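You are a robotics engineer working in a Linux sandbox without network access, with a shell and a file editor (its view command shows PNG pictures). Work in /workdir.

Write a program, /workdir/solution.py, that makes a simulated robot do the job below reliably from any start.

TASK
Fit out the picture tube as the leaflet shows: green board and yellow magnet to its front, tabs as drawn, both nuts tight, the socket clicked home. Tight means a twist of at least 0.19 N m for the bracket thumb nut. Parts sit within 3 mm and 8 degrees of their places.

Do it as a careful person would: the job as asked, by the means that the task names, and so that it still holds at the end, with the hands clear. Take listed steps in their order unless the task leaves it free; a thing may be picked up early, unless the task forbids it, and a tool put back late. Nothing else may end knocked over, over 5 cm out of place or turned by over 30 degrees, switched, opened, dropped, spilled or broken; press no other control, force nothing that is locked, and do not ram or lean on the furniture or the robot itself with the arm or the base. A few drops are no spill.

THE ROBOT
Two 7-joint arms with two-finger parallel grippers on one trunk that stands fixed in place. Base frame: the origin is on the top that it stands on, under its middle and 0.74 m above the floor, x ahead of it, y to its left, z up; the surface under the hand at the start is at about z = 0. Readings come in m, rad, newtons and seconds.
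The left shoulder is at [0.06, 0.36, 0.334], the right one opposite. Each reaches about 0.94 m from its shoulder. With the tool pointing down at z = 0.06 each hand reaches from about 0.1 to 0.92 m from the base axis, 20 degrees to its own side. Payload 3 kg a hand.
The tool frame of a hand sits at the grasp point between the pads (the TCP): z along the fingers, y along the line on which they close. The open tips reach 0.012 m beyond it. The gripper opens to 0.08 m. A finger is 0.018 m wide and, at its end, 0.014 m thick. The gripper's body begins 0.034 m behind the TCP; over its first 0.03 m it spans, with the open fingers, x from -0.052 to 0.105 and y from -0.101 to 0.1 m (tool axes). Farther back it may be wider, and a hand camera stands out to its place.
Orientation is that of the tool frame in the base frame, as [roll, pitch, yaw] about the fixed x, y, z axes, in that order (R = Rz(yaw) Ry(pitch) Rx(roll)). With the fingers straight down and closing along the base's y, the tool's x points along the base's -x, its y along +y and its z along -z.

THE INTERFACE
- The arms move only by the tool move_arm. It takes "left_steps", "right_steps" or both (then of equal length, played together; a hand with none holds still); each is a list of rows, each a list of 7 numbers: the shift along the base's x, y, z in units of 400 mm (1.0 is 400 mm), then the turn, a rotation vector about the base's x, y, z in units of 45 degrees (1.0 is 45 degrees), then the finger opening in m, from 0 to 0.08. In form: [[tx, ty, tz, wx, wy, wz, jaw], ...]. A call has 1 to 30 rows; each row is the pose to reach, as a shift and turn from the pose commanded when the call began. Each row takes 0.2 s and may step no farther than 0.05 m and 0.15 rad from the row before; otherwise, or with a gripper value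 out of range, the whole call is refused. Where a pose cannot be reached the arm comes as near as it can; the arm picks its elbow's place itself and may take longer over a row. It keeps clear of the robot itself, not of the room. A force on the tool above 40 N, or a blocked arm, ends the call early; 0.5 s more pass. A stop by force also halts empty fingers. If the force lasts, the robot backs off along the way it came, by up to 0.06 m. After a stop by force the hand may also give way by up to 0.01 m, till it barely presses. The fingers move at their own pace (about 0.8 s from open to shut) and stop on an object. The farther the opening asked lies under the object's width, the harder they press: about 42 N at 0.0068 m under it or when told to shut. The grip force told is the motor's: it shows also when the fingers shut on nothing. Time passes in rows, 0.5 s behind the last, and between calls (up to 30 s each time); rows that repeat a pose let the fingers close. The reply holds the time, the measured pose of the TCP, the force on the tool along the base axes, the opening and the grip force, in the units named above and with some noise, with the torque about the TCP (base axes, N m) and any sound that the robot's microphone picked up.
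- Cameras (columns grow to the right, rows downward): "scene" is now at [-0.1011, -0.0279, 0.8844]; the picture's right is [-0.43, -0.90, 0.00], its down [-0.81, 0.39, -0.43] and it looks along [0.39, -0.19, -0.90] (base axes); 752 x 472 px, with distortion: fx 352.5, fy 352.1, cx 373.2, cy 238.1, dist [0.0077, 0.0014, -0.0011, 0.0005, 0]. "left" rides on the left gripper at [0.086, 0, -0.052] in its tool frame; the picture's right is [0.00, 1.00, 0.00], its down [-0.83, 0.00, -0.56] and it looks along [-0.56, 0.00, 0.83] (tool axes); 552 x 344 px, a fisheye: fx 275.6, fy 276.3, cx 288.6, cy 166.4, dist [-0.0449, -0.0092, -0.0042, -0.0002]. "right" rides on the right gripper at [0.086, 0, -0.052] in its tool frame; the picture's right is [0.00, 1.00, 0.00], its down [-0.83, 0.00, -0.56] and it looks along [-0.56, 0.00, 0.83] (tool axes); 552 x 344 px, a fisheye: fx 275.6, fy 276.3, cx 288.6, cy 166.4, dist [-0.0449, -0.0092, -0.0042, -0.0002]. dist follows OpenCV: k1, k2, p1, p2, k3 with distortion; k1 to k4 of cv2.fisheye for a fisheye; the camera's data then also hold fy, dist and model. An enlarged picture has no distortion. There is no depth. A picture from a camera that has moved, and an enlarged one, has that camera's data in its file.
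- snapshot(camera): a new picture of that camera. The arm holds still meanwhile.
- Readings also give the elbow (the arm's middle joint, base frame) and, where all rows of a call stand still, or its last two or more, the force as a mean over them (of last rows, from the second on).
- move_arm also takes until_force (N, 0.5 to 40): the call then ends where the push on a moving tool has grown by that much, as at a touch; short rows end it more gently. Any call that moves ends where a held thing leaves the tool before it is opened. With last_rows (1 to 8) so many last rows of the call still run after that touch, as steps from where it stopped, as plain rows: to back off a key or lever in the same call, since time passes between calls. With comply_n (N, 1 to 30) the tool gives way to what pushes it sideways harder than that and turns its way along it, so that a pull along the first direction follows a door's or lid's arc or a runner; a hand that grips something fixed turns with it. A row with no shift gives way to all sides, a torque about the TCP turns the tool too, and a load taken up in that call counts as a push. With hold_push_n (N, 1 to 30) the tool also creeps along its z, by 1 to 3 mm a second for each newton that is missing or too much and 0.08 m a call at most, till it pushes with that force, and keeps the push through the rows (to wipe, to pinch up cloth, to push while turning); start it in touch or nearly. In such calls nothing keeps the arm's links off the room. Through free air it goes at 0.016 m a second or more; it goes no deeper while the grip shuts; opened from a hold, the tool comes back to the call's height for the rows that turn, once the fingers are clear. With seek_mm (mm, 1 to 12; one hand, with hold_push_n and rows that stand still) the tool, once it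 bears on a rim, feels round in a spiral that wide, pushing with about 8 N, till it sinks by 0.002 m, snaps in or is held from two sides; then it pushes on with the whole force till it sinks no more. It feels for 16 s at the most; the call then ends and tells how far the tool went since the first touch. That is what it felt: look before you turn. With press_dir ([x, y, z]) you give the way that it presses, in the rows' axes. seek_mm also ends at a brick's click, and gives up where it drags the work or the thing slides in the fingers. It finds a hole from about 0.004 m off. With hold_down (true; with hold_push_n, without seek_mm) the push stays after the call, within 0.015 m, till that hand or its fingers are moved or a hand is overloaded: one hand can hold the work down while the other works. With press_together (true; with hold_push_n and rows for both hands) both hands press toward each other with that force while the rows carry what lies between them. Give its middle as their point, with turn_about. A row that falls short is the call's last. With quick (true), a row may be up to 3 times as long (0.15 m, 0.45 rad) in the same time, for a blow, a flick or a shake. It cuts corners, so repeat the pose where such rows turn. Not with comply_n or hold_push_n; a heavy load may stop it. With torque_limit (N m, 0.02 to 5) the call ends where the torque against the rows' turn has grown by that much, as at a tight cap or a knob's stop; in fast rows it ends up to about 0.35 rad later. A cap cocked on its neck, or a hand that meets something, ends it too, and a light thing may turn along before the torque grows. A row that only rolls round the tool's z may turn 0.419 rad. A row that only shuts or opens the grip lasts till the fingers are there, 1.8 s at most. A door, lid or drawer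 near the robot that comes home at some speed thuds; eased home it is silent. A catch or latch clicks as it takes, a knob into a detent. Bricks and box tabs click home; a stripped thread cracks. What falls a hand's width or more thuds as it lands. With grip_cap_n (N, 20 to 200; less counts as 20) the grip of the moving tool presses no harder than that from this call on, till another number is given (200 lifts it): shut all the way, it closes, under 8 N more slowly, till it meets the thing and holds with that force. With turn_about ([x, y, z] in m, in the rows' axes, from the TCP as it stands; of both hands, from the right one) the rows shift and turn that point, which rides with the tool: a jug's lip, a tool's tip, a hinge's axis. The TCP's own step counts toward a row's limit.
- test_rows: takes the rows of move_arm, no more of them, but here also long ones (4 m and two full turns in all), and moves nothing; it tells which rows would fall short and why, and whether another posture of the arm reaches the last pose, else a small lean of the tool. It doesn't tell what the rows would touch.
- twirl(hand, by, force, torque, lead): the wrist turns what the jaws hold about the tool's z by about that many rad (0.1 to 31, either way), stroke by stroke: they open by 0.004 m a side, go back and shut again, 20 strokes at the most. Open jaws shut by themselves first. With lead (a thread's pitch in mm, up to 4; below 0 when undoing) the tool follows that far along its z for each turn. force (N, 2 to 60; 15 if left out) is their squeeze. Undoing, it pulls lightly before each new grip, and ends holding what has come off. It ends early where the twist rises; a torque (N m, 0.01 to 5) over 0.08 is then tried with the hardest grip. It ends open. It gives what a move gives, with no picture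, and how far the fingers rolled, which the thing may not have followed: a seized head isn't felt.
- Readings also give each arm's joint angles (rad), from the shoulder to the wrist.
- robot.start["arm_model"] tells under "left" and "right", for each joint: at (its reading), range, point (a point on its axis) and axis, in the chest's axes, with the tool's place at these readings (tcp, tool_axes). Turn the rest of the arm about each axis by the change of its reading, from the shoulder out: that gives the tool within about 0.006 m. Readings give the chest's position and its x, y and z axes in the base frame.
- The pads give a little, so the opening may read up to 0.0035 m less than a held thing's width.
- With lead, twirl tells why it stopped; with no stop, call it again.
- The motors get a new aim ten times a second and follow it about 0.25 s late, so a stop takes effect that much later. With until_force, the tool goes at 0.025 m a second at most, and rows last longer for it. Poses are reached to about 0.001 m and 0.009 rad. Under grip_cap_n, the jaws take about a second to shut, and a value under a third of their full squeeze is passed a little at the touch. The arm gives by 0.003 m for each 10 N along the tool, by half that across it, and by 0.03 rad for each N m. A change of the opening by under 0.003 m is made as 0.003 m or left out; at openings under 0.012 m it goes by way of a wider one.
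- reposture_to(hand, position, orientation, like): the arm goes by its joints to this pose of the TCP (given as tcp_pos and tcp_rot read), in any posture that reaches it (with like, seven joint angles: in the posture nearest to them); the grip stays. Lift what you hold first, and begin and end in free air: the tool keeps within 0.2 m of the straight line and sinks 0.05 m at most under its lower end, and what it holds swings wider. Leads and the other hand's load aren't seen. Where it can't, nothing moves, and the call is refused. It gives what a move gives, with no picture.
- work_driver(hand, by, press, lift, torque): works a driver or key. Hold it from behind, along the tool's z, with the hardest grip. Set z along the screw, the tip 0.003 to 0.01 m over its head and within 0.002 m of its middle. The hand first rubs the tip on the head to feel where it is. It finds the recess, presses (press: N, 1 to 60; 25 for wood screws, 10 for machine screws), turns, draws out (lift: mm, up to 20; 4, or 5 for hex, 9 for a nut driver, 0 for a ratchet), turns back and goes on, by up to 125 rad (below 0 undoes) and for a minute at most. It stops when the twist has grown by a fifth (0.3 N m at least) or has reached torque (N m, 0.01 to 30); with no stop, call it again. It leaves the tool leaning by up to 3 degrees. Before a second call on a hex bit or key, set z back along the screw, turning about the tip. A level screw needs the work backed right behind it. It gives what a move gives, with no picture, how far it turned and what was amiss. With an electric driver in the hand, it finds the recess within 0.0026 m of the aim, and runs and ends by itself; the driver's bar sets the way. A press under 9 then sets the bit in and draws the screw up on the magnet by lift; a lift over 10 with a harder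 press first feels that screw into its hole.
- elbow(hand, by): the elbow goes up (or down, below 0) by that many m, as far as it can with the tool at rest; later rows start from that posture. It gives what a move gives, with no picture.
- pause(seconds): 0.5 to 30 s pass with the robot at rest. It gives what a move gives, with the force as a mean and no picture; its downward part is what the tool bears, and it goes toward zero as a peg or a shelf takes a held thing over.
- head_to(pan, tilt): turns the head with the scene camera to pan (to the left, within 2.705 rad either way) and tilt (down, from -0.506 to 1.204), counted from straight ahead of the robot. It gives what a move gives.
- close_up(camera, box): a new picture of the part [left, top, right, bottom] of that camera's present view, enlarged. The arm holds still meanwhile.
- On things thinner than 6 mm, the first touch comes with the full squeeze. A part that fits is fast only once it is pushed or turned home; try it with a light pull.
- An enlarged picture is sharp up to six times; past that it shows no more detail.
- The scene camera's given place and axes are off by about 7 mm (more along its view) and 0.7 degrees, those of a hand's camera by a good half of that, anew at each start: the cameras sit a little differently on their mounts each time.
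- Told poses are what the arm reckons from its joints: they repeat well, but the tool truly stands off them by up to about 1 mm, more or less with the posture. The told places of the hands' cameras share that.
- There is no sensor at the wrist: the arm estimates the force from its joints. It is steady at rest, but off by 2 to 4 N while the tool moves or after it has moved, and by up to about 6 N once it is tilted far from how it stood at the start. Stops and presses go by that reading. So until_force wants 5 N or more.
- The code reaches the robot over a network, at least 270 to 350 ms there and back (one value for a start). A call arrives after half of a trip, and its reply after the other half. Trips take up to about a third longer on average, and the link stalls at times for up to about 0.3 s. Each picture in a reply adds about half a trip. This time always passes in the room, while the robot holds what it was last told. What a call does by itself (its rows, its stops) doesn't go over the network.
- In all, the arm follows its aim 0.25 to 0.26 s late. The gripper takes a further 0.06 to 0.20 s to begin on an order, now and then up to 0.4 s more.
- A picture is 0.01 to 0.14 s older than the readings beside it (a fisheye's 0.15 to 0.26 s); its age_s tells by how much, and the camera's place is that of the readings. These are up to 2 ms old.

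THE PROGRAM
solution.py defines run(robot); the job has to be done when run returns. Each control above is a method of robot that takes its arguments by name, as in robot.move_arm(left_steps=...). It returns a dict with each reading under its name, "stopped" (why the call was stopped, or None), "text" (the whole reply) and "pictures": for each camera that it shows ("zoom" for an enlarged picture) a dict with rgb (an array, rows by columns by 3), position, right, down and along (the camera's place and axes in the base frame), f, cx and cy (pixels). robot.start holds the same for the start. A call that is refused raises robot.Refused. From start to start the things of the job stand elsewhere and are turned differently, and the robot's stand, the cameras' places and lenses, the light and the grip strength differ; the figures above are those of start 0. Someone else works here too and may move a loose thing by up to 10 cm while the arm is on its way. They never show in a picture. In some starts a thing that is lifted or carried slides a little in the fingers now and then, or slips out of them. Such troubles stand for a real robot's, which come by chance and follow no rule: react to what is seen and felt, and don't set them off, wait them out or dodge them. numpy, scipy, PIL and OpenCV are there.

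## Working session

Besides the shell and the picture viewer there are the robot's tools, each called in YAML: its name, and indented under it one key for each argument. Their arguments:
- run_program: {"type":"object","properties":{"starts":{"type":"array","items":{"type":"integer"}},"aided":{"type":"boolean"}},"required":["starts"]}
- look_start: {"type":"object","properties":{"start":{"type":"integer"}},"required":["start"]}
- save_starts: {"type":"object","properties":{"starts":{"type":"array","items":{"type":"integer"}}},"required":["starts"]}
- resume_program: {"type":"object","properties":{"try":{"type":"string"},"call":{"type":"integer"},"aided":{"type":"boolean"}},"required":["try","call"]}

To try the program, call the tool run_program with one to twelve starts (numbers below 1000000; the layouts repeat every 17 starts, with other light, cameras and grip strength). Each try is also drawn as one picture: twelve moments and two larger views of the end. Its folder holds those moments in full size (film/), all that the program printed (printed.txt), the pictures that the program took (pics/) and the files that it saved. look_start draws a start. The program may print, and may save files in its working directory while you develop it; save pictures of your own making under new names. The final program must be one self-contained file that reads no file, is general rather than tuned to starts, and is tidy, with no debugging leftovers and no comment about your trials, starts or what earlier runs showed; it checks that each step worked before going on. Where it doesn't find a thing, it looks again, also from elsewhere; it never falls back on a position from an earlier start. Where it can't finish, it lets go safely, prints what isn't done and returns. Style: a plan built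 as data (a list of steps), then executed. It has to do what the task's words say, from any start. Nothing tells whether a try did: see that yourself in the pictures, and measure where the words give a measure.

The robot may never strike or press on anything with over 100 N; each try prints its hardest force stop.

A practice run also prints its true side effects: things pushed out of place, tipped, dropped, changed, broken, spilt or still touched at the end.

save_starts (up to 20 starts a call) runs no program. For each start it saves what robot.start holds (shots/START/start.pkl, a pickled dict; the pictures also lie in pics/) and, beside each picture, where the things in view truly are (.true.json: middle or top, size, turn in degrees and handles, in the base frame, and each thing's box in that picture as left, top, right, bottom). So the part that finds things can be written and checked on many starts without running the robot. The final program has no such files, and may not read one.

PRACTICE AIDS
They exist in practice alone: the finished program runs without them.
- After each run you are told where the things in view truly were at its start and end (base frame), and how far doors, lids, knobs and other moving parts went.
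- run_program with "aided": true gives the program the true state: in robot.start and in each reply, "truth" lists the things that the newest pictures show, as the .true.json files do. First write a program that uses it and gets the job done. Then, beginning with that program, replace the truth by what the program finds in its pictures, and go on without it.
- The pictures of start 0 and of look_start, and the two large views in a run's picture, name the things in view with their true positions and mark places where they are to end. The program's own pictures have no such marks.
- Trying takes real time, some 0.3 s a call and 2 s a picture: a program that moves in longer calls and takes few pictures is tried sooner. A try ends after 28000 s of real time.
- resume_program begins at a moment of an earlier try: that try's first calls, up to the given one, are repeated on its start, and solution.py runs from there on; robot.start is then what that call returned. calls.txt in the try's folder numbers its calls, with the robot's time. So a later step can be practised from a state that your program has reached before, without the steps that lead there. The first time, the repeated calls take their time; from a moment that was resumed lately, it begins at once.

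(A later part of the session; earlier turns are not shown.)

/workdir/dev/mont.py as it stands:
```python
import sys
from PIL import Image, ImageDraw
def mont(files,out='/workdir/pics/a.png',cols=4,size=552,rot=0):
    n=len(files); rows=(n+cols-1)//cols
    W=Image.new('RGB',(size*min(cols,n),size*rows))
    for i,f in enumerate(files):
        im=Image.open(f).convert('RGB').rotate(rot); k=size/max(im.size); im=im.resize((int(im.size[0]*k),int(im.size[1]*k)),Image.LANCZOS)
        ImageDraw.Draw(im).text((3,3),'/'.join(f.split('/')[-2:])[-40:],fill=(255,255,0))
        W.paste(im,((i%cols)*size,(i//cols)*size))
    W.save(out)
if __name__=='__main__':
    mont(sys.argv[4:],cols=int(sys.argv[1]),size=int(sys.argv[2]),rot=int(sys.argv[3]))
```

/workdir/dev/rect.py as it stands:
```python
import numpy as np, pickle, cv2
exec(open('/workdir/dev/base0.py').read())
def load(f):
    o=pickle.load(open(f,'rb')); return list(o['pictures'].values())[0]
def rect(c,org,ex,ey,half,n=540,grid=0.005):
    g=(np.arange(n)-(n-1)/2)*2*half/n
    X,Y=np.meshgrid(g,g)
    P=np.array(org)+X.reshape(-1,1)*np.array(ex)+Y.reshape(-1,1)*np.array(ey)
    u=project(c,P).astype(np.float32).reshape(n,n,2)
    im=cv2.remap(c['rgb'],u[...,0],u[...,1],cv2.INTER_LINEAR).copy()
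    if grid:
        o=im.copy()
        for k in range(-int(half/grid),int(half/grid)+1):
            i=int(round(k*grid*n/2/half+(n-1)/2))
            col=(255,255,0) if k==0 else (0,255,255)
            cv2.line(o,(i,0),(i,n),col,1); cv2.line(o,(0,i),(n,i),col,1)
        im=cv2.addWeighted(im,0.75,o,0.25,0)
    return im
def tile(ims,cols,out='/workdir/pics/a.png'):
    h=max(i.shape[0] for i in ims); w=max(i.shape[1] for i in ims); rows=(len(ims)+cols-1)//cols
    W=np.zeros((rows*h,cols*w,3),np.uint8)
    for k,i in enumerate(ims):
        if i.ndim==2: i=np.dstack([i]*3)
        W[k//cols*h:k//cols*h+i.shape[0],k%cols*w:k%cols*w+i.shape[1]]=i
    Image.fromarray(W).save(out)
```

run_program:
  starts: [8]
  aided: true

```text
start 8: the program ran to its end; ended at 39 s after 23 calls; force stops 0; side effects: none; picture: runs/006_start8/film.png
truly, at the start (base frame, m): rubber cushion ring middle [0.338, -0.161, 0.004], turned -13.0 degrees; deflection yoke middle [0.072, -0.215, 0.016], turned -34.0 degrees; yoke bracket middle [0.312, -0.474, 0.017], turned -1.0 degrees; red centring ring middle [0.228, -0.206, 0.004], turned -96.0 degrees; blue centring ring middle [0.422, -0.282, 0.004], turned 166.0 degrees; focus magnet middle [0.098, -0.059, 0.007], turned -147.0 degrees; ion trap middle [0.253, -0.066, 0.005], turned -100.0 degrees; bracket thumb nut middle [0.153, -0.421, 0.007], turned 22.0 degrees; bracket thumb nut middle [0.19, -0.543, 0.007], turned -175.0 degrees; neck socket middle [0.427, -0.525, 0.009], turned -84.0 degrees; picture tube middle [0.257, -0.35, 0.086], turned -90.0 degrees; turret leaflet middle [0.564, 0.28, 0.133], turned -90.0 degrees; detent star middle [0.32, 0.06, 0.006], turned -90.0 degrees; picture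 tube leaflet middle [0.584, -0.304, 0.133], turned -96.0 degrees; bracket rest middle [0.312, -0.474, 0.007], turned -91.0 degrees; retaining plate middle [0.31, 0.145, 0.007], turned -90.0 degrees
truly, at the end (base frame, m): rubber cushion ring middle [0.338, -0.161, 0.004], turned -13.0 degrees; deflection yoke middle [0.072, -0.215, 0.016], turned -34.0 degrees; yoke bracket middle [0.312, -0.474, 0.017], turned -1.0 degrees; red centring ring middle [0.228, -0.206, 0.004], turned -96.0 degrees; blue centring ring middle [0.422, -0.282, 0.004], turned 166.0 degrees; focus magnet middle [0.098, -0.059, 0.007], turned -147.0 degrees; ion trap middle [0.253, -0.066, 0.005], turned -100.0 degrees; bracket thumb nut middle [0.153, -0.421, 0.007], turned 22.0 degrees; bracket thumb nut middle [0.19, -0.543, 0.007], turned -175.0 degrees; neck socket middle [0.427, -0.525, 0.009], turned -84.0 degrees; bracket rest middle [0.312, -0.474, 0.007], turned -91.0 degrees; tall glass tube middle [0.229, -0.648, 0.053], turned -90.0 degrees; yellow coil can middle [0.177, -0.648, 0.037], turned -90.0 degrees; picture tube middle [0.257, -0.35, 0.086], turned -90.0 degrees; tube shield middle [0.125, -0.648, 0.043], turned -90.0 degrees; black metal tube middle [0.229, -0.698, 0.036], turned -90.0 degrees
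 0.432 -0.676  0.268] [ 0.245 -0.763 -0.598]
[ 0.384 -0.588  0.172] [ 0.292 -0.394 -0.872]
[ 0.27 -0.52  0.15] [-0.  0. -1.]
hop 24.6 4.4 q [-2.37  -0.162  1.613  2.614 -2.823 -0.543  0.54 ] dq [ 0.017 -0.046 -0.042  0.007  0.081 -0.012 -0.097] dp [-0.07  -0.229  0.107] None []
right go [ 0.27 -0.52  0.13] [0.2705, -0.5198, 0.1296] [3.14, -0.002, -1.569] None []
    26.3 [-2.56  -0.255  1.756  2.641 -2.616 -0.515  0.302] [-2.4, -3.3, 0.4] ["right joints allow a turn about the tool's z of: [1.92, -4.189]"]
right go [ 0.27 -0.52  0.11] [0.2698, -0.5203, 0.1101] [3.14, -0.002, -1.571] None []
    27.3 [-2.707 -0.307  1.871  2.662 -2.473 -0.48   0.136] [-1.9, -0.9, 2.7] ["right joints allow a turn about the tool's z of: [2.094, -4.014]"]
right go [ 0.27 -0.52  0.07] [0.27, -0.5204, 0.07] [3.138, 0.0, -1.569] None []
    28.4 [-2.855 -0.452  1.969  2.74  -2.03  -0.463 -0.346] [-3.9, -1.1, 1.7] ["right joints allow a turn about the tool's z of: [2.443, -3.316]"]
right go [ 0.23 -0.52  0.07] [0.2426, -0.5202, 0.0701] [3.141, 0.0, -1.571] None []
    29.6 [-2.859 -0.422  1.88   2.831 -1.96  -0.435 -0.527] [0.1, -1.2, 0.2] ["right hand out of reach, approached as far as the arm can: row 2 (row 2: the arm would meet the robot's body; short by 0.013 m and 0.0 rad)", "right joints allow a turn about the tool's z of: [0.0, -3.142]"]
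right go [ 0.19 -0.52  0.07] [0.2426, -0.5202, 0.07] [3.141, -0.002, -1.571] None []
    30.6 [-2.857 -0.424  1.88   2.829 -1.962 -0.436 -0.525] [0.1, -1.1, 0.3] ["right hand out of reach, approached as far as the arm can: row 1 (row 1: the arm would meet the robot's body; short by 0.02 m and 0.0 rad)", "right joints allow a turn about the tool's z of: [0.0, -3.142]"]
right go [ 0.19 -0.52  0.07] [0.2427, -0.5201, 0.0703] [-3.142, -0.002, -1.045] None []
    32.2 [-2.859 -0.421  1.88   2.831 -1.962 -0.435 -1.052] [-1.1, -1.5, 1.2] ["right joints allow a turn about the tool's z of: [0.0, -2.618]"]
right go [ 0.19 -0.52  0.07] [0.2426, -0.52, 0.0702] [3.141, 0.0, -0.522] None []
    33.8 [-2.859 -0.422  1.88   2.829 -1.963 -0.436 -1.573] [-1.9, -2.0, 1.1] ["right joints allow a turn about the tool's z of: [0.0, -2.094]"]
    38.5 [-2.861 -0.422  1.881  2.831 -1.96  -0.436 -1.573] [-1.9, -1.9, 1.1] ['fingers rolled: 0.0', 'strokes: 0', 'stopped: the jaws are shut, and hold nothing']
right hand would fall short: row 1, 2 (row 1: the arm would meet the robot's body; short by 0.057 m and 0.0 rad; another posture of the arm reaches the last pose)
```

```bash
cd /workdir/runs/006_start8; head -22 printed.txt; python3 ../../dev/mont.py 3 600 0 g1_zoom.png g2_zoom.png g4_zoom.png g5_zoom.png s_scene.png film/11*.png
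```

```text
left go [ 0.4  -0.12  0.34] [0.3999, -0.1199, 0.3403] [3.137, 0.522, 1.044] None []
g1 2.05 times; it has an f, cx and cy of its own
g2 7.47 times; it has an f, cx and cy of its own
hop 6.9 1.26 q [-0.076 -0.946 -0.086  2.756 -0.072  1.332 -0.129] dq [-0.01   0.002  0.007 -0.002  0.006 -0.002 -0.005] dp [ 0.49  -0.269  0.519] None []
hop 10.0 2.94 q [-0.096 -0.946 -0.086  2.756 -0.072  1.332  1.441] dq [-0.026  0.004  0.023  0.     0.016 -0.002 -0.017] dp [-0.096  0.221 -0.181] None []
g4 2.05 times; it has an f, cx and cy of its own
g5 4.28 times; it has an f, cx and cy of its own
left go [0.35 0.2  0.35] [0.35, 0.1999, 0.3501] [3.14, 0.005, 2.098] None []
hop 17.7 2.28 q [-0.596 -0.946  0.414  2.756  0.328  1.332 -0.129] dq [-0.001  0.     0.001  0.     0.002  0.001 -0.002] dp [-0.292  0.215 -0.239] None []
hop 19.5 2.38 q [-0.596 -0.646 -0.086  2.556 -0.072  1.332 -0.129] dq [ 0.01  -0.    -0.01  -0.001 -0.003  0.     0.003] dp [-0.012 -0.278  0.32 ] None []
[-2.038 -0.155  1.293  2.604 -2.875 -0.597  0.6  ]
[-2.37  -0.162  1.613  2.614 -2.823 -0.543  0.54 ]
[ 0.313 -0.577  0.37 ] [-0.091  0.048 -0.995]
[ 0.329 -0.687  0.388] [-0.228 -0.581 -0.782]
[ 0.393 -0.718  0.366] [-0.049 -0.854 -0.518]
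[ 0.432 -0.676  0.268] [ 0.245 -0.763 -0.598]
[ 0.384 -0.588  0.172] [ 0.292 -0.394 -0.872]
[ 0.27 -0.52  0.15] [-0.  0. -1.]
hop 24.6 4.4 q [-2.37  -0.162  1.613  2.614 -2.823 -0.543  0.54 ] dq [ 0.017 -0.046 -0.042  0.007  0.081 -0.012 -0.097] dp [-0.07  -0.229  0.107] None []
right go [ 0.27 -0.52  0.13] [0.2705, -0.5198, 0.1296] [3.14, -0.002, -1.569] None []
    26.3 [-2.56  -0.255  1.756  2.641 -2.616 -0.515  0.302] [-2.4, -3.3, 0.4] ["right joints allow a turn about the tool's z of: [1.92, -4.189]"]
right go [ 0.27 -0.52  0.11] [0.2698, -0.5203, 0.1101] [3.14, -0.002, -1.571] None []
```

View /workdir/pics/a.png

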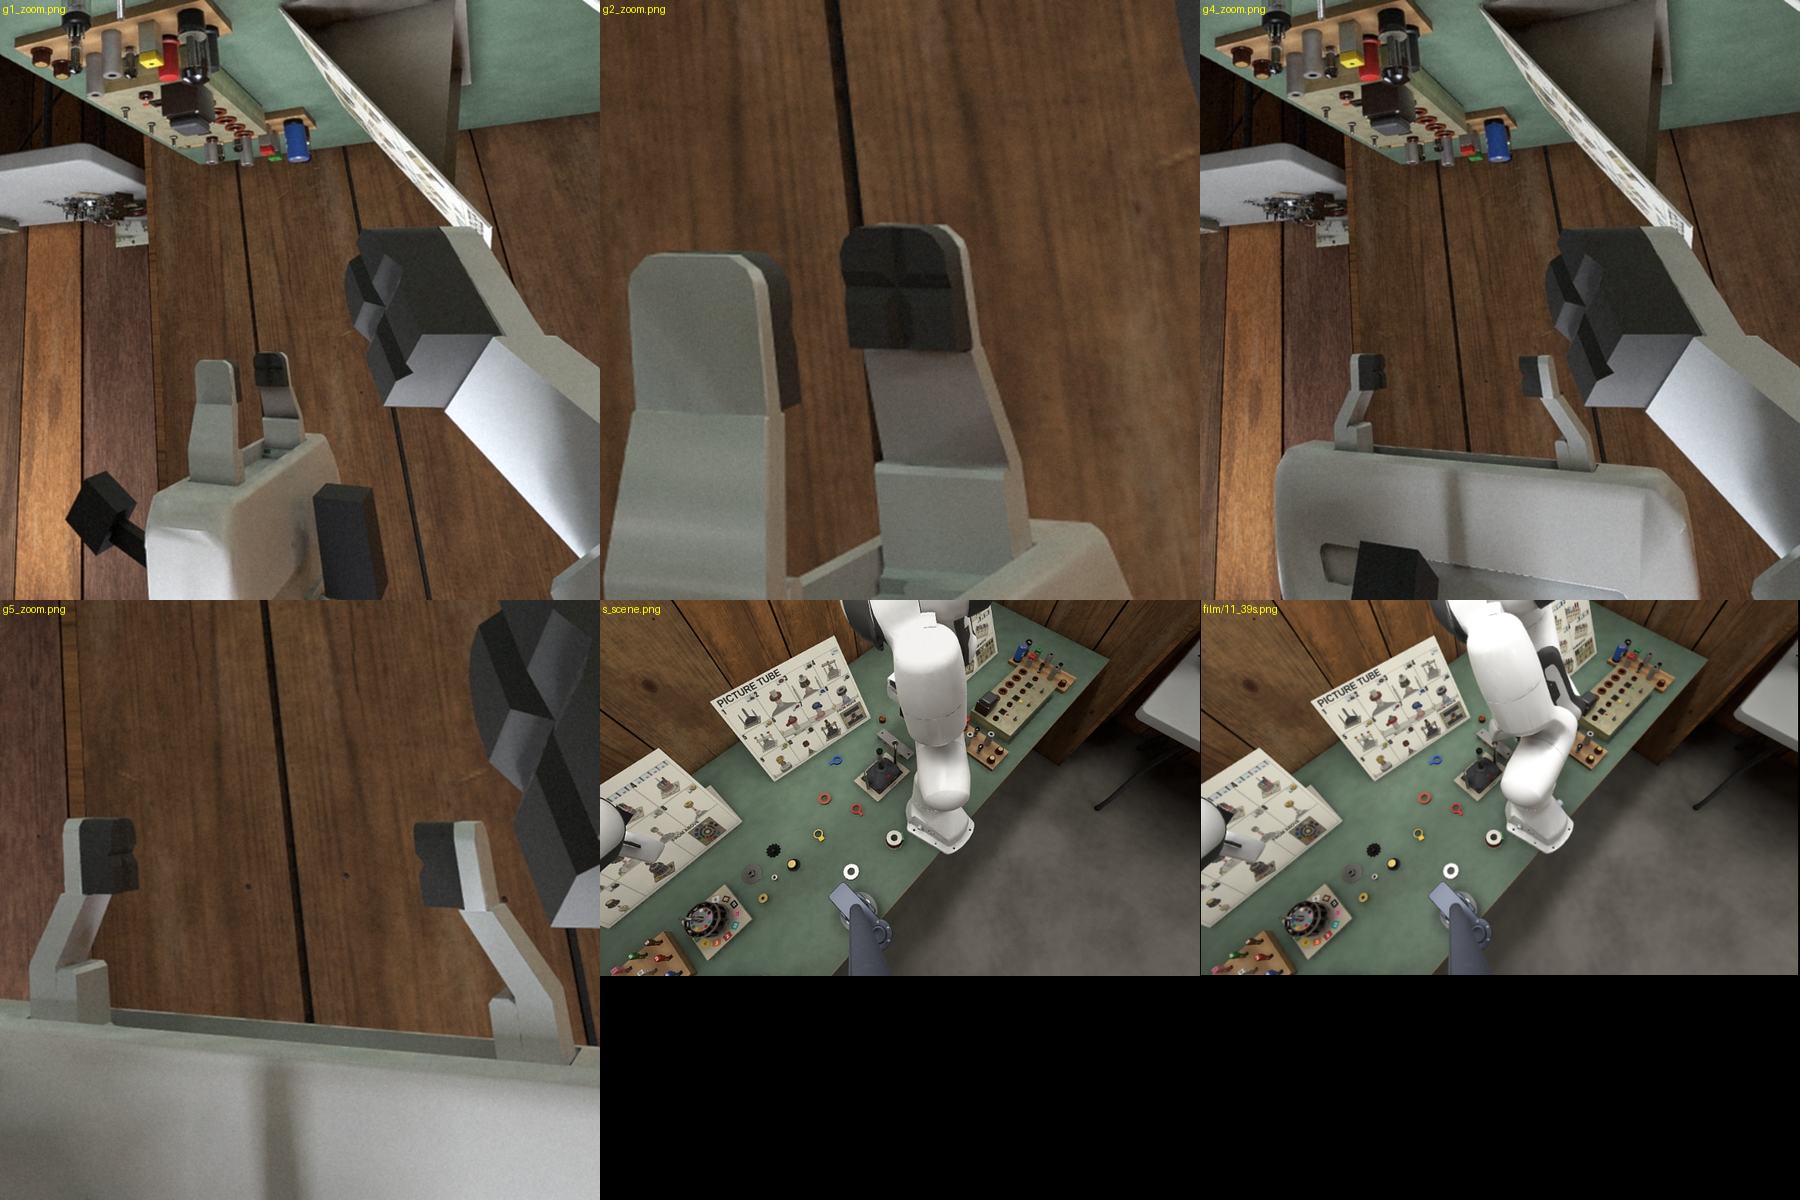

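```bash
cd /workdir; cat > dev/t5.py <<'EOF'
from rect import *
import json
# mast and leaflet geometry from the scene pictures
def ray(c,u,v):
    d=c['along']+c['right']*(u-c['cx'])/c['f']+c['down']*(v-c['cy'])/c.get('fy',c['f']); return d/np.linalg.norm(d)
def hit(c,u,v,z): d=ray(c,u,v); return c['position']+d*(z-c['position'][2])/d[2]
st=pickle.load(open('/workdir/shots/0/start.pkl','rb')); c=st['pictures']['scene']
print('mast foot',hit(c,343,372,0))
c=load('/workdir/runs/006_start8/s.pkl')
im=rect(c,(0.25,-0.35,0),(0,-1,0),(-1,0,0),0.55,n=1100,grid=0.05)
c=load('/workdir/runs/003_start0/p11.pkl'); 
tile([im,cv2.resize(c['rgb'][::-1,::-1],(1104,1104),interpolation=cv2.INTER_CUBIC)],2)
EOF
cd dev; python3 t5.py
```

```text
mast foot [-0.00244536  0.00398984  0.        ]
```

View /workdir/pics/a.png

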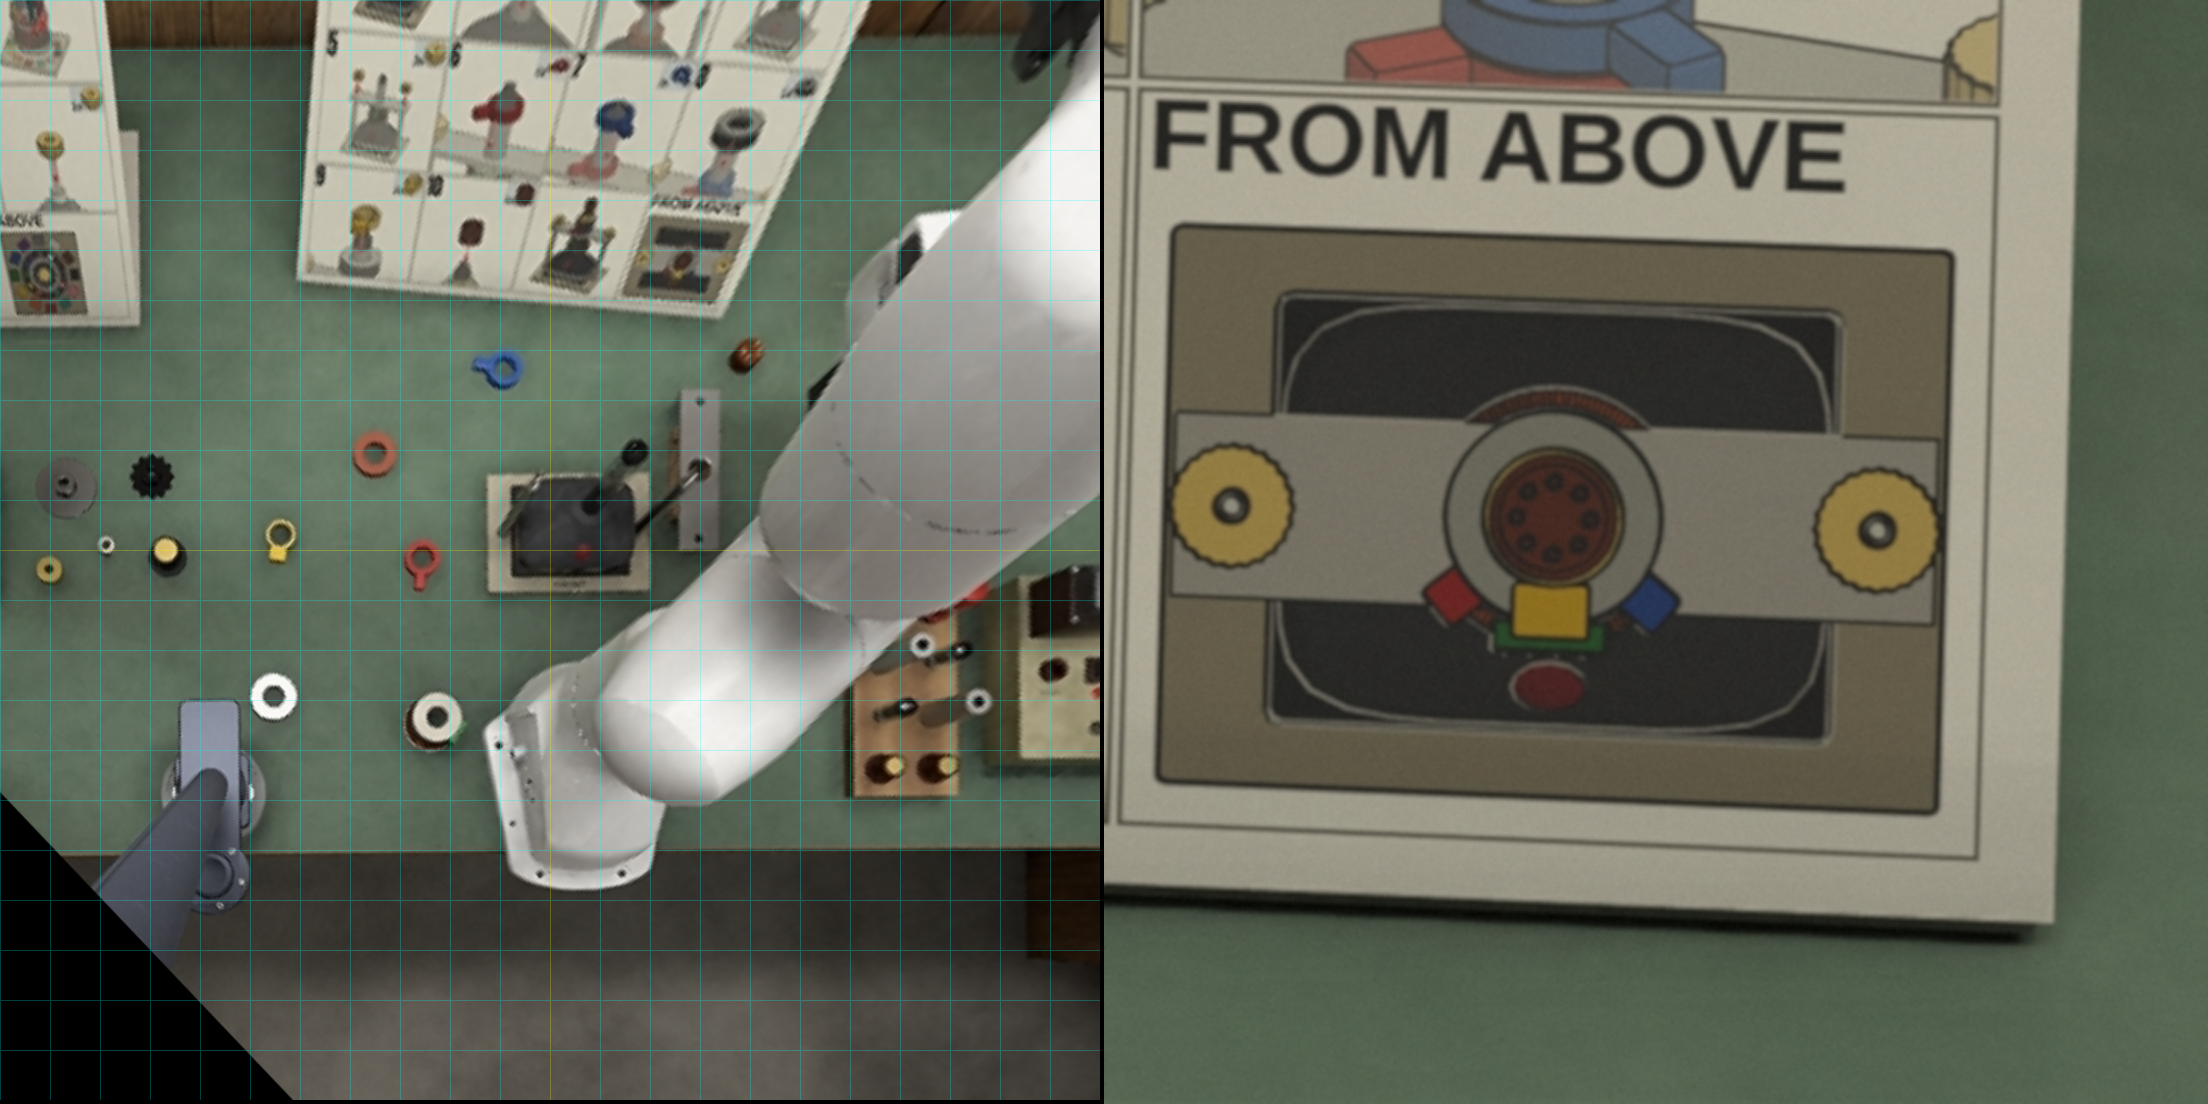

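```bash
mkdir -p /workdir/src; cd /workdir/src; cat > a_head.py <<'EOF'
"""Fit out the picture tube as its leaflet shows, working with the right arm and its hand camera.

Lengths are in metres and angles in radians, in the robot's base frame. The job is the list PLAN at the end.
"""
from dataclasses import dataclass, field, replace

import cv2
import numpy as np
from scipy import ndimage
from scipy.optimize import least_squares
from scipy.spatial.transform import Rotation

MM = 0.001
DEG = np.pi / 180
UP = np.array([0.0, 0.0, 1.0])


class Failed(Exception):
    """A step did not work."""


def wrap(angle, period=2 * np.pi):
    return (angle + period / 2) % period - period / 2


def heading(azimuth):
    return np.array([np.cos(azimuth), np.sin(azimuth), 0.0])


def azimuth_of(vector):
    return np.arctan2(vector[1], vector[0])


def pose(position=(0, 0, 0), turn=(0, 0, 0)):
    """A 4x4 pose from a position and a rotation vector."""
    T = np.eye(4)
    T[:3, :3] = Rotation.from_rotvec(turn).as_matrix()
    T[:3, 3] = position
    return T


def level(position, azimuth=0.0):
    return pose(position, (0, 0, azimuth))


def shifted(T, shift):
    return pose(shift) @ T


def apply(T, points):
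    return points @ T[:3, :3].T + T[:3, 3]


def turn_between(A, B):
    """The rotation vector, in base axes, that takes the axes of A to those of B."""
    return Rotation.from_matrix(B[:3, :3] @ A[:3, :3].T).as_rotvec()


def tool_pose(position, azimuth, lean=0.0):
    """Fingers down with the camera toward `azimuth`; `lean` tips the wrist away from the camera."""
    T = pose(position)
    T[:3, 0] = heading(azimuth) * np.cos(lean) + UP * np.sin(lean)
    T[:3, 2] = heading(azimuth) * np.sin(lean) - UP * np.cos(lean)
    T[:3, 1] = np.cross(T[:3, 2], T[:3, 0])
    return T

EOF
cat > b_kin.py <<'EOF'

# ---------------------------------------------------------------- the arm's shape

UPPER_ARM, FOREARM, ELBOW_OFFSET, WRIST_OFFSET, WRIST_TO_TCP = 0.316, 0.384, 0.0825, 0.088, 0.207
LINKS = [(0, 0, 0), (0, 0, -1), (0, UPPER_ARM, 1), (ELBOW_OFFSET, 0, 1), (-ELBOW_OFFSET, FOREARM, -1),
         (0, 0, 1), (WRIST_OFFSET, 0, 1)]                   # offset, length and twist in quarter turns
BALLS = np.array([                                          # link, centre in that link's frame, radius
    (0, 0, 0, -.16, .058), (0, 0, -.01, -.11, .06), (0, 0, -.04, -.06, .058), (0, 0, -.03, 0, .056),
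    (0, 0, -.075, 0, .056), (1, 0, 0, .03, .056), (1, 0, 0, .075, .056), (1, 0, -.06, .04, .058),
    (1, 0, -.11, .01, .06), (1, 0, -.16, 0, .058), (2, 0, 0, -.1, .06), (2, .02, .02, -.055, .055),
    (2, .0825, .02, 0, .055), (2, .0825, .058, 0, .054), (3, 0, 0, .02, .055), (3, 0, 0, .058, .054),
    (3, -.06, .055, .02, .055), (3, -.0825, .1, 0, .06), (4, 0, 0, -.23, .06), (4, 0, .03, -.18, .05),
    (4, 0, .07, -.13, .035), (4, 0, .085, -.08, .035), (4, 0, .08, 0, .052), (4, 0, .03, 0, .052),
    (5, 0, 0, .005, .05), (5, .045, 0, 0, .048), (5, .088, .035, 0, .047), (5, .088, -.01, 0, .047),
    (6, 0, 0, .075, .046)])
BALL_LINK, BALL_RADIUS = BALLS[:, 0].astype(int), BALLS[:, 4]
PALM = 0.034                                                # from the TCP back to the gripper's body
PAD_MIDDLE = 0.003                                          # from the TCP on to the middle of the pads


def box_points(xs, ys, zs, step):
    """Points on the surface of a box."""
    axes = [np.linspace(a, b, max(2, int(np.ceil(abs(b - a) / step)) + 1)) for a, b in (xs, ys, zs)]
    grid = np.stack(np.meshgrid(*axes, indexing="ij"), -1)
    outer = np.ones(grid.shape[:3], bool)
    outer[1:-1, 1:-1, 1:-1] = False
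    return grid[outer]


HAND_BODY = np.vstack([
    box_points((-.032, .032), (-.102, .102), (-.058, -PALM), .0125),
    box_points((-.032, .032), (-.102, .102), (-.115, -.08), .035),
    box_points((-.052, -.036), (-.016, .016), (-.11, -.044), .016),
    box_points((.074, .108), (-.015, .015), (-.08, -.044), .016),
    box_points((.035, .085), (-.007, .007), (-.12, -.085), .02)])
FINGER = np.vstack([box_points((-.009, .009), (0, .014), (-.006, .011), .009),
                    box_points((-.0105, .0105), (.008, .027), (-.03, -.02), .011)])


def hand_points(jaw, load=None):
    """Points on the hand, and on what it holds, in the tool frame."""
    finger = FINGER + (0, jaw / 2, 0)
    return np.vstack([HAND_BODY, finger, finger * (1, -1, 1)] + ([] if load is None else [load]))


class Kinematics:
    """Joint readings to poses and back, for one arm."""

    def __init__(self, start, hand):
        model = start["arm_model"][hand]
        side = 1 if hand == "right" else -1
        self.shoulder = np.array(model["point"][0]) + start["chest position"]
        self.low, self.high = np.array(model["range"]).T
        self.sign = np.array([side, 1, side, -1, side, -1, side])
        self.zero = np.array([0, 0, 0, 0, 0, np.pi, 0])

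    def frames(self, joints):
        """The seven link frames and the tool frame, for each row of joint readings."""
        angles = np.atleast_2d(joints) * self.sign + self.zero
        T, out = pose(self.shoulder), []
        for (offset, length, twist), angle in zip(LINKS, angles.T):
            spin = np.tile(np.eye(4), (len(angle), 1, 1))
            spin[:, 0, 0] = spin[:, 1, 1] = np.cos(angle)
            spin[:, 1, 0], spin[:, 0, 1], spin[:, 2, 3] = np.sin(angle), -np.sin(angle), length
            T = T @ pose((offset, 0, 0), (twist * np.pi / 2, 0, 0)) @ spin
            out.append(T)
        return np.stack(out + [T @ level((0, 0, WRIST_TO_TCP), np.pi)], 1)

    def tool(self, joints):
        return self.frames(joints)[0, 7]

    def margin(self, joints):
        return np.minimum(joints - self.low, self.high - joints).min(-1)

    def postures(self, T, step=0.04):
        """Postures within the joints' ranges that put the tool at T, sampled along the last joint."""
        def dot(a, b):
            return (a * b).sum(-1)

        def mix(angle, a, b):
            return np.cos(angle)[:, None] * a + np.sin(angle)[:, None] * b

        upper, fore = np.hypot(UPPER_ARM, ELBOW_OFFSET), np.hypot(FOREARM, ELBOW_OFFSET)
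        bends = np.arctan2(ELBOW_OFFSET, UPPER_ARM), np.arctan2(ELBOW_OFFSET, FOREARM)
        t7 = np.arange(self.low[6], self.high[6], step) * self.sign[6]
        x6, y6 = mix(t7, -T[:3, 0], T[:3, 1]), -T[:3, 2]
        reach = T[:3, 3] + WRIST_TO_TCP * y6 - WRIST_OFFSET * x6 - self.shoulder
        d = np.sqrt(dot(reach, reach))
        out = []
        with np.errstate(invalid="ignore"):
            t4 = np.arccos((upper ** 2 + fore ** 2 - d ** 2) / (2 * upper * fore)) - np.pi - sum(bends)
            cone = np.arccos((fore ** 2 + d ** 2 - upper ** 2) / (2 * fore * d)) + bends[1]
            a, b = dot(x6, reach) / d, dot(y6, reach) / d
            for branch in (1, -1):
                t6 = (np.arctan2(a, b) + branch * np.arccos(np.cos(cone) / np.hypot(a, b)) + 1) % (2 * np.pi) - 1
                z5, x5 = mix(t6, y6, x6), mix(t6, x6, -y6)
                x4 = dot(reach, z5)[:, None] * z5 - reach
                x4 /= np.sqrt(dot(x4, x4))[:, None]
                t5 = np.arctan2(-dot(x4, np.cross(z5, x5)), dot(x4, x5))
                x3, z3 = mix(t4, x4, -z5), mix(t4, z5, x4)
                for flip in (1, -1):
                    t1, t2 = np.arctan2(flip * z3[:, 1], flip * z3[:, 0]), flip * np.arccos(z3[:, 2])
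                    ahead = np.c_[np.cos(t1), np.sin(t1), 0 * t1]
                    t3 = np.arctan2(dot(x3, np.cross(UP, ahead)), dot(x3, mix(t2, ahead, -UP)))
                    out.append((np.c_[t1, t2, t3, t4, t5, t6, t7] - self.zero) * self.sign)
            out = np.vstack(out)
            return out[self.margin(out) > 0]


# ---------------------------------------------------------------- the room

class Pillar:
    """An upright cylinder that stands on the bench."""

    def __init__(self, centre, radius, top):
        self.centre, self.radius, self.top = np.array(centre[:2], float), radius, top

    def distance(self, p):
        return np.maximum(np.hypot(p[..., 0] - self.centre[0], p[..., 1] - self.centre[1]) - self.radius,
                          p[..., 2] - self.top)


class Block:
    """A box that stands on the bench; `slope` leans its -x face back by that much for each metre up."""

    def __init__(self, centre, azimuth, half, top, slope=0.0):
        self.centre, self.half, self.top, self.slope = np.array(centre[:2], float), half, top, slope
        self.cos, self.sin, self.radius = np.cos(azimuth), np.sin(azimuth), np.hypot(*half)

    def distance(self, p):
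        dx, dy = p[..., 0] - self.centre[0], p[..., 1] - self.centre[1]
        x, y = dx * self.cos + dy * self.sin, dy * self.cos - dx * self.sin
        face = (self.slope * p[..., 2] - x - self.half[0]) / np.hypot(1, self.slope)
        return np.maximum(np.maximum(face, x - self.half[0]), np.maximum(abs(y) - self.half[1], p[..., 2] - self.top))


def nearest(obstacles, points, radii=0.0, within=0.06):
    """For each row of points, the least gap to the obstacles, up to `within`."""
    gap = np.full(len(points), within)
    flat, reach = points.reshape(-1, 3), within + np.max(radii)
    low, high = flat.min(0) - reach, flat.max(0) + reach
    for o in obstacles:
        if o.top > low[2] and np.all(o.centre + o.radius > low[:2]) and np.all(o.centre - o.radius < high[:2]):
            gap = np.minimum(gap, (o.distance(points) - radii).min(1))
    return gap


class Space:
    """Gaps between the right arm and the room or the robot, and paths that keep them."""

    def __init__(self, kin):
        self.kin, self.random = kin, np.random.default_rng(1)
        foot = kin.shoulder[:2]
        self.foot = [Pillar(foot, .072, .03), Pillar(foot, .064, .14), Block(foot - (.068, 0), 0, (.088, .092), .025),
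                     Block(foot - (.07, 0), 0, (.07, .072), .14)]
        self.trunk = [Pillar((0, 0), .055, .12), Block((-.04, 0), 0, (.1, .035), .25), Pillar((-.05, 0), .075, 1.1),
                      Pillar(foot * (1, -1), .2, 1.1)]
        self.room = []

    def gaps(self, joints, hand):
        """Least gaps to the room (the bench top apart, for fingers and load), and to the robot itself."""
        F = self.kin.frames(joints)
        balls = np.einsum("nbij,bj->nbi", F[:, BALL_LINK, :3, :3], BALLS[:, 1:4]) + F[:, BALL_LINK, :3, 3]
        points = np.einsum("nij,bj->nbi", F[:, 7, :3, :3], hand) + F[:, 7, None, :3, 3]
        moving, outer, inner = BALL_LINK >= 2, BALL_LINK >= 4, BALL_LINK <= 1
        room = np.minimum(nearest(self.room, points), nearest(self.room, balls[:, moving], BALL_RADIUS[moving]))
        room = np.minimum(room, points[:, :len(HAND_BODY), 2].min(1))
        room = np.minimum(room, (balls[:, moving, 2] - BALL_RADIUS[moving]).min(1))
        own = np.minimum(nearest(self.foot + self.trunk, points),
                         nearest(self.foot + self.trunk, balls[:, moving], BALL_RADIUS[moving]))
        body = points[:, :len(HAND_BODY):4]
        for a, radius, b in ((balls[:, outer], BALL_RADIUS[outer, None], inner), (body, 0, inner | (BALL_LINK == 4))):
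            apart = np.linalg.norm(a[:, :, None] - balls[:, None, b], axis=-1) - radius - BALL_RADIUS[b]
            own = np.minimum(own, apart.min((1, 2)))
        return room, own, points[..., 2].min(1)

    def path(self, start, goal, hand):
        """Postures from start to goal with free straight joint moves between them, or None."""
        ends = np.array(self.gaps([start, goal], hand)).min(1)
        need = np.minimum((.018, .02, .03), ends - 0.2 * abs(ends) - 0.5 * MM)
        lean = min(np.cos(55 * DEG), -self.kin.frames([start, goal])[:, 7, 2, 2].max() - 0.02)

        def free(a, b):
            q = np.linspace(a, b, int(abs(b - a).max() / 0.035) + 2)[1:]
            for some in (q[::-5], q):
                if (-self.kin.frames(some)[:, 7, 2, 2]).min() < lean:
                    return False
                if np.any(np.array(self.gaps(some, hand)).min(1) < need):
                    return False
            return True

        if free(start, goal):
            return [start, goal]
        trees = [[(start, None)], [(goal, None)]]
        for k in range(900):
            aim = self.sample(start, goal, k)
            reached = []
            for tree in (trees[k % 2], trees[1 - k % 2]):
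                node = min(tree, key=lambda n: joint_distance(n[0], aim))
                for _ in range(8):
                    span = abs(aim - node[0]).max()
                    q = node[0] + (aim - node[0]) * min(1, 0.4 / max(span, 1e-9))
                    if span < 1e-9 or not free(node[0], q):
                        break
                    node = (q, node)
                    tree.append(node)
                reached.append(node)
                if len(reached) == 1:
                    aim = node[0]
            if abs(reached[0][0] - reached[1][0]).max() < 1e-9:
                halves = [unroll(n) for n in (reached if k % 2 == 0 else reached[::-1])]
                return self.shorten(halves[0][::-1] + halves[1][1:], free)
        return None

    def sample(self, start, goal, k):
        """A posture to grow the search toward: mostly one with the tool down, above the way."""
        a, b = self.kin.tool(start), self.kin.tool(goal)
        t = self.random.choice([0, 1, self.random.random()])
        between, spread = start + t * (goal - start), min(0.2, 0.04 + k * 0.002)
        if k % 4 < 3:
            place = a[:3, 3] + t * (b[:3, 3] - a[:3, 3]) + self.random.normal(0, spread, 3) * (1, 1, 0)
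            place[2] += self.random.uniform(0, 0.25)
            T = self.kin.tool(between) if k % 4 else tool_pose(place, self.random.uniform(-np.pi, np.pi))
            q = self.kin.postures(pose(place, self.random.normal(0, 0.2, 3)) @ pose(-T[:3, 3]) @ T, 0.1)
            q = q[self.kin.margin(q) > 0.04]
            if len(q):
                return q[np.argmin(joint_distance(q, between) + self.random.uniform(0, 8 * spread, len(q)))]
        return np.clip(between + self.random.normal(0, 4 * spread, 7), self.kin.low + 0.04, self.kin.high - 0.04)

    def shorten(self, path, free):
        for _ in range(2):
            short, i = [path[0]], 0
            while i < len(path) - 1:
                i = next(j for j in range(len(path) - 1, i, -1) if j == i + 1 or free(path[i], path[j]))
                short.append(path[i])
            path = [q for a, b in zip(short, short[1:]) for q in np.linspace(a, b, 4, endpoint=False)] + short[-1:]
            path.reverse()
        return short[::-1]


def joint_distance(a, b):
    return np.linalg.norm((a - b) * (1, 1, 1, 1, .7, .7, .35), axis=-1)


def unroll(node):
    return [] if node is None else [node[0]] + unroll(node[1])

EOF
cd ../dev; cat > t6.py <<'EOF'
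import pickle,time
exec(open('../src/a_head.py').read()+open('../src/b_kin.py').read())
np.set_printoptions(precision=3,suppress=True,linewidth=200)
st=pickle.load(open('/workdir/shots/8/start.pkl','rb'))
K=Kinematics(st,'right'); S=Space(K)
q=np.array(st['right_joint angles']); T=K.tool(q); print(T, st['right_tcp_pos'])
P=K.postures(T); print(len(P), abs(K.frames(P)[:,7]-T).max())
H=hand_points(0.08); print(len(H))
for q in [q,[0.798,-1.436,-0.874,3.033,-1.222,1.213,0.902],[-2.859,-0.422,1.88,2.831,-1.96,-0.435,-0.527],[-2.37,-0.162,1.613,2.614,-2.823,-0.543,0.54],[0.145,-1.155,-0.394,2.873,-0.363,1.405,0.042],[-0.113,-0.81,0.038,2.882,0.033,1.07,-0.103]]:
    print(np.array(S.gaps(np.array(q),H)).T)
t=time.time(); S.gaps(P[:30],H); print(time.time()-t)
def best(T,jaw=0.04):
    P=K.postures(T)
    if not len(P): return None
    r,o,_=S.gaps(P,hand_points(jaw)); m=K.margin(P)
    k=np.argmax(np.minimum(m,o*8)); return P[k],round(m[k],3),round(o[k],3)
for y in (-0.25,-0.35,-0.45):
  for lean in (25,35):
    for az in (180,150,120,210,240):
        print(y,lean,az,best(tool_pose((0.26,y,0.14),az*DEG,lean*DEG)))
for y in (-0.25,-0.35,-0.4,-0.45):
  for lean in (25,35,40):
    for az in (90,-90):
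        print('brk',y,lean,az,best(tool_pose(np.array((0.26,y,0.12))-0.045*heading(az*DEG),az*DEG,lean*DEG)))
EOF
python3 t6.py
```

```text
[[-1.     0.    -0.002  0.328]
 [ 0.     1.     0.    -0.415]
 [ 0.002  0.    -1.     0.367]
 [ 0.     0.     0.     1.   ]] [0.3278, -0.4148, 0.3673]
96 8.023174426940354e-16
532Traceback (most recent call last):
  File "/workdir/dev/t6.py", line 10, in <module>
    print(np.array(S.gaps(np.array(q),H)).T)
          ~~~~~~~~^^^^^^^^^^^^^^^^^^^^^^^
ValueError: setting an array element with a sequence. The requested array has an inhomogeneous shape after 1 dimensions. The detected shape was (3,) + inhomogeneous part.
```

```bash
cd /workdir/dev; python3 - <<'EOF'
s=open('../src/b_kin.py').read()
s=s.replace('''balls = np.einsum("nbij,bj->nbi", F[:, BALL_LINK, :3, :3], BALLS[:, 1:4]) + F[:, BALL_LINK, :3, 3]
        points = np.einsum("nij,bj->nbi", F[:, 7, :3, :3], hand) + F[:, 7, None, :3, 3]''','''balls = np.einsum("nbij,bj->nbi", F[:, BALL_LINK, :3, :3], BALLS[:, 1:4]) + F[:, BALL_LINK][..., :3, 3]
        points = hand @ F[:, 7, :3, :3].transpose(0, 2, 1) + F[:, 7, None, :3, 3]''')
open('../src/b_kin.py','w').write(s)
EOF
python3 t6.py
```

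```text
[[-1.     0.    -0.002  0.328]
 [ 0.     1.     0.    -0.415]
 [ 0.002  0.    -1.     0.367]
 [ 0.     0.     0.     1.   ]] [0.3278, -0.4148, 0.3673]
96 8.023174426940354e-16
532
[[0.06  0.049 0.356]]
[[0.06  0.008 0.281]]
[[0.06  0.021 0.059]]
[[0.06  0.039 0.139]]
[[0.06  0.043 0.326]]
[[0.06  0.048 0.281]]
0.009556055068969727
-0.25 25 180 (array([ 1.527, -1.286, -1.5  ,  2.893, -1.012,  1.46 ,  1.192]), np.float64(0.144), np.float64(0.017))
-0.25 25 150 (array([ 2.522,  0.749, -2.032,  2.986,  1.017,  1.263,  0.072]), np.float64(0.051), np.float64(0.019))
-0.25 25 120 (array([-1.243,  0.578,  1.488,  2.675,  2.846, -0.557, -1.568]), np.float64(0.016), np.float64(0.042))
-0.25 25 210 (array([-1.419,  1.458,  1.641,  2.838, -1.128,  1.757,  0.912]), np.float64(0.199), np.float64(0.025))
-0.25 25 240 (array([-1.353,  1.133,  1.749,  2.883, -1.091,  1.587,  0.432]), np.float64(0.154), np.float64(0.019))
-0.25 35 180 (array([-1.523,  1.432,  1.551,  2.78 , -0.962,  1.637,  1.232]), np.float64(0.257), np.float64(0.044))
-0.25 35 150 (array([ 2.34 ,  0.603, -1.987,  2.908,  0.925,  1.336,  0.032]), np.float64(0.129), np.float64(0.029))
-0.25 35 120 (array([ 2.323,  0.837, -1.994,  3.036,  1.267,  1.468,  0.272]), np.float64(0.001), np.float64(-0.016))
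-0.25 35 210 (array([-1.301,  1.379,  1.594,  2.73 , -0.995,  1.789,  0.912]), np.float64(0.307), np.float64(0.046))
-0.25 35 240 (array([-1.143,  1.374,  1.634,  2.752, -1.107,  1.931,  0.592]), np.float64(0.285), np.float64(0.039))
-0.35 25 180 (array([-2.059,  1.104,  1.767,  2.959, -0.953,  1.442,  0.792]), np.float64(0.078), np.float64(0.011))
-0.35 25 150 (array([-2.256,  1.109,  1.747,  3.007, -0.9  ,  1.302,  1.112]), np.float64(0.03), np.float64(0.003))
-0.35 25 120 (array([-1.274, -1.624,  1.438,  3.026,  1.391,  2.072, -0.128]), np.float64(0.011), np.float64(-0.035))
-0.35 25 210 (array([-1.981,  0.967,  1.88 ,  2.982, -0.974,  1.422,  0.392]), np.float64(0.055), np.float64(0.011))
-0.35 25 240 (array([ 1.281, -1.197, -1.303,  3.029, -1.212,  1.662,  0.112]), np.float64(0.007), np.float64(-0.021))
-0.35 35 180 (array([-1.867,  1.479,  1.588,  2.81 , -1.022,  1.844,  0.992]), np.float64(0.227), np.float64(0.038))
-0.35 35 150 (array([-2.119,  1.48 ,  1.545,  2.87 , -0.988,  1.661,  1.272]), np.float64(0.167), np.float64(0.022))
-0.35 35 120 (array([ 1.674,  1.457, -1.694,  2.937,  1.286,  2.079, -0.248]), np.float64(0.1), np.float64(0.014))
-0.35 35 210 (array([-1.683,  1.442,  1.636,  2.824, -1.102,  1.963,  0.672]), np.float64(0.213), np.float64(0.03))
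-0.35 35 240 (array([-1.738,  0.858,  1.895,  2.96 , -1.03 ,  1.535,  0.112]), np.float64(0.077), np.float64(0.012))
-0.45 25 180 (array([-2.331,  1.132,  1.754,  2.902, -1.06 ,  1.565,  0.512]), np.float64(0.135), np.float64(0.016))
-0.45 25 150 (array([ 1.509,  1.44 , -1.655,  2.866,  1.13 ,  1.762, -0.848]), np.float64(0.171), np.float64(0.042))
-0.45 25 120 (array([ 1.388,  1.486, -1.686,  2.893,  1.238,  1.906, -0.488]), np.float64(0.144), np.float64(0.034))
-0.45 25 210 (array([-2.402,  0.859,  1.962,  2.989, -1.052,  1.361,  0.032]), np.float64(0.048), np.float64(0.008))
-0.45 25 240 None
-0.45 35 180 (array([-2.124,  1.376,  1.63 ,  2.768, -1.074,  1.901,  0.672]), np.float64(0.269), np.float64(0.04))
-0.45 35 150 (array([ 1.377,  1.431, -1.599,  2.751,  1.027,  1.854, -0.888]), np.float64(0.286), np.float64(0.042))
-0.45 35 120 (array([ 1.223,  1.44 , -1.64 ,  2.785,  1.145,  2.   , -0.568]), np.float64(0.252), np.float64(0.044))
-0.45 35 210 (array([-2.102,  0.983,  1.773,  2.88 , -1.086,  1.654,  0.192]), np.float64(0.157), np.float64(0.021))
-0.45 35 240 (array([-2.235,  0.852,  1.987,  3.035, -1.226,  1.494, -0.208]), np.float64(0.002), np.float64(-0.013))
brk -0.25 25 90 (array([-1.628,  0.616,  1.642,  2.835,  2.652, -0.386, -1.088]), np.float64(0.19), np.float64(0.026))
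brk -0.25 25 -90 (array([-1.134,  0.76 ,  1.768,  2.882, -1.091,  1.277,  0.072]), np.float64(0.155), np.float64(0.02))
brk -0.25 35 90 (array([-1.674,  0.783,  1.476,  2.8  ,  2.693, -0.422, -1.328]), np.float64(0.154), np.float64(0.034))
brk -0.25 35 -90 (array([-0.863,  1.301,  1.589,  2.748, -1.266,  1.913,  0.312]), np.float64(0.288), np.float64(0.039))
brk -0.25 40 90 (array([-1.692,  0.862,  1.392,  2.776,  2.72 , -0.449, -1.448]), np.float64(0.127), np.float64(0.034))
brk -0.25 40 -90 (array([ 2.358, -1.037, -1.574,  2.717, -1.139,  1.759,  0.272]), np.float64(0.32), np.float64(0.039))
brk -0.35 25 90 (array([-1.424,  0.258,  0.765,  2.71 , -2.815, -0.539, -2.528]), np.float64(0.037), np.float64(0.036))
brk -0.35 25 -90 (array([ 1.844,  0.548, -1.303,  2.671, -2.857, -0.567,  1.832]), np.float64(0.005), np.float64(0.034))
brk -0.35 35 90 (array([ 1.447,  1.51 , -1.616,  3.025,  1.515,  2.127, -0.008]), np.float64(0.012), np.float64(0.026))
brk -0.35 35 -90 (array([-0.269, -1.687,  1.846,  3.005,  1.255,  1.557, -1.728]), np.float64(0.032), np.float64(0.009))
brk -0.35 40 90 (array([ 1.338,  1.481, -1.595,  2.981,  1.476,  2.183, -0.088]), np.float64(0.056), np.float64(0.033))
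brk -0.35 40 -90 (array([-1.479,  0.533,  1.985,  2.993, -1.052,  1.301, -0.088]), np.float64(0.044), np.float64(0.009))
brk -0.4 25 90 (array([ 1.385,  1.498, -1.638,  3.001,  1.474,  1.944, -0.048]), np.float64(0.036), np.float64(0.029))
brk -0.4 25 -90 (array([ 1.804,  0.586, -1.463,  2.758, -2.778, -0.493,  1.552]), np.float64(0.083), np.float64(0.031))
brk -0.4 35 90 (array([ 1.184,  1.358, -1.627,  2.915,  1.37 ,  1.98 , -0.168]), np.float64(0.122), np.float64(0.05))
brk -0.4 35 -90 (array([ 1.805,  0.73 , -1.302,  2.698, -2.833, -0.56 ,  1.752]), np.float64(0.016), np.float64(0.01))
brk -0.4 40 90 (array([ 1.082,  1.452, -1.582,  2.864,  1.368,  2.141, -0.248]), np.float64(0.173), np.float64(0.051))
brk -0.4 40 -90 None
brk -0.45 25 90 (array([ 1.122,  1.503, -1.619,  2.886,  1.42 ,  1.945, -0.208]), np.float64(0.151), np.float64(0.051))
brk -0.45 25 -90 (array([-1.45 , -0.611,  1.547,  2.818, -2.693, -0.417,  1.232]), np.float64(0.159), np.float64(0.031))
brk -0.45 35 90 (array([ 0.947,  1.353, -1.598,  2.796,  1.304,  1.964, -0.288]), np.float64(0.241), np.float64(0.05))
brk -0.45 35 -90 (array([ 1.723,  0.767, -1.424,  2.774, -2.746, -0.462,  1.472]), np.float64(0.114), np.float64(0.027))
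brk -0.45 40 90 (array([ 0.863,  1.326, -1.57 ,  2.748,  1.262,  2.011, -0.328]), np.float64(0.289), np.float64(0.05))
brk -0.45 40 -90 (array([ 1.733,  0.839, -1.34 ,  2.746, -2.781, -0.491,  1.592]), np.float64(0.081), np.float64(0.018))
```

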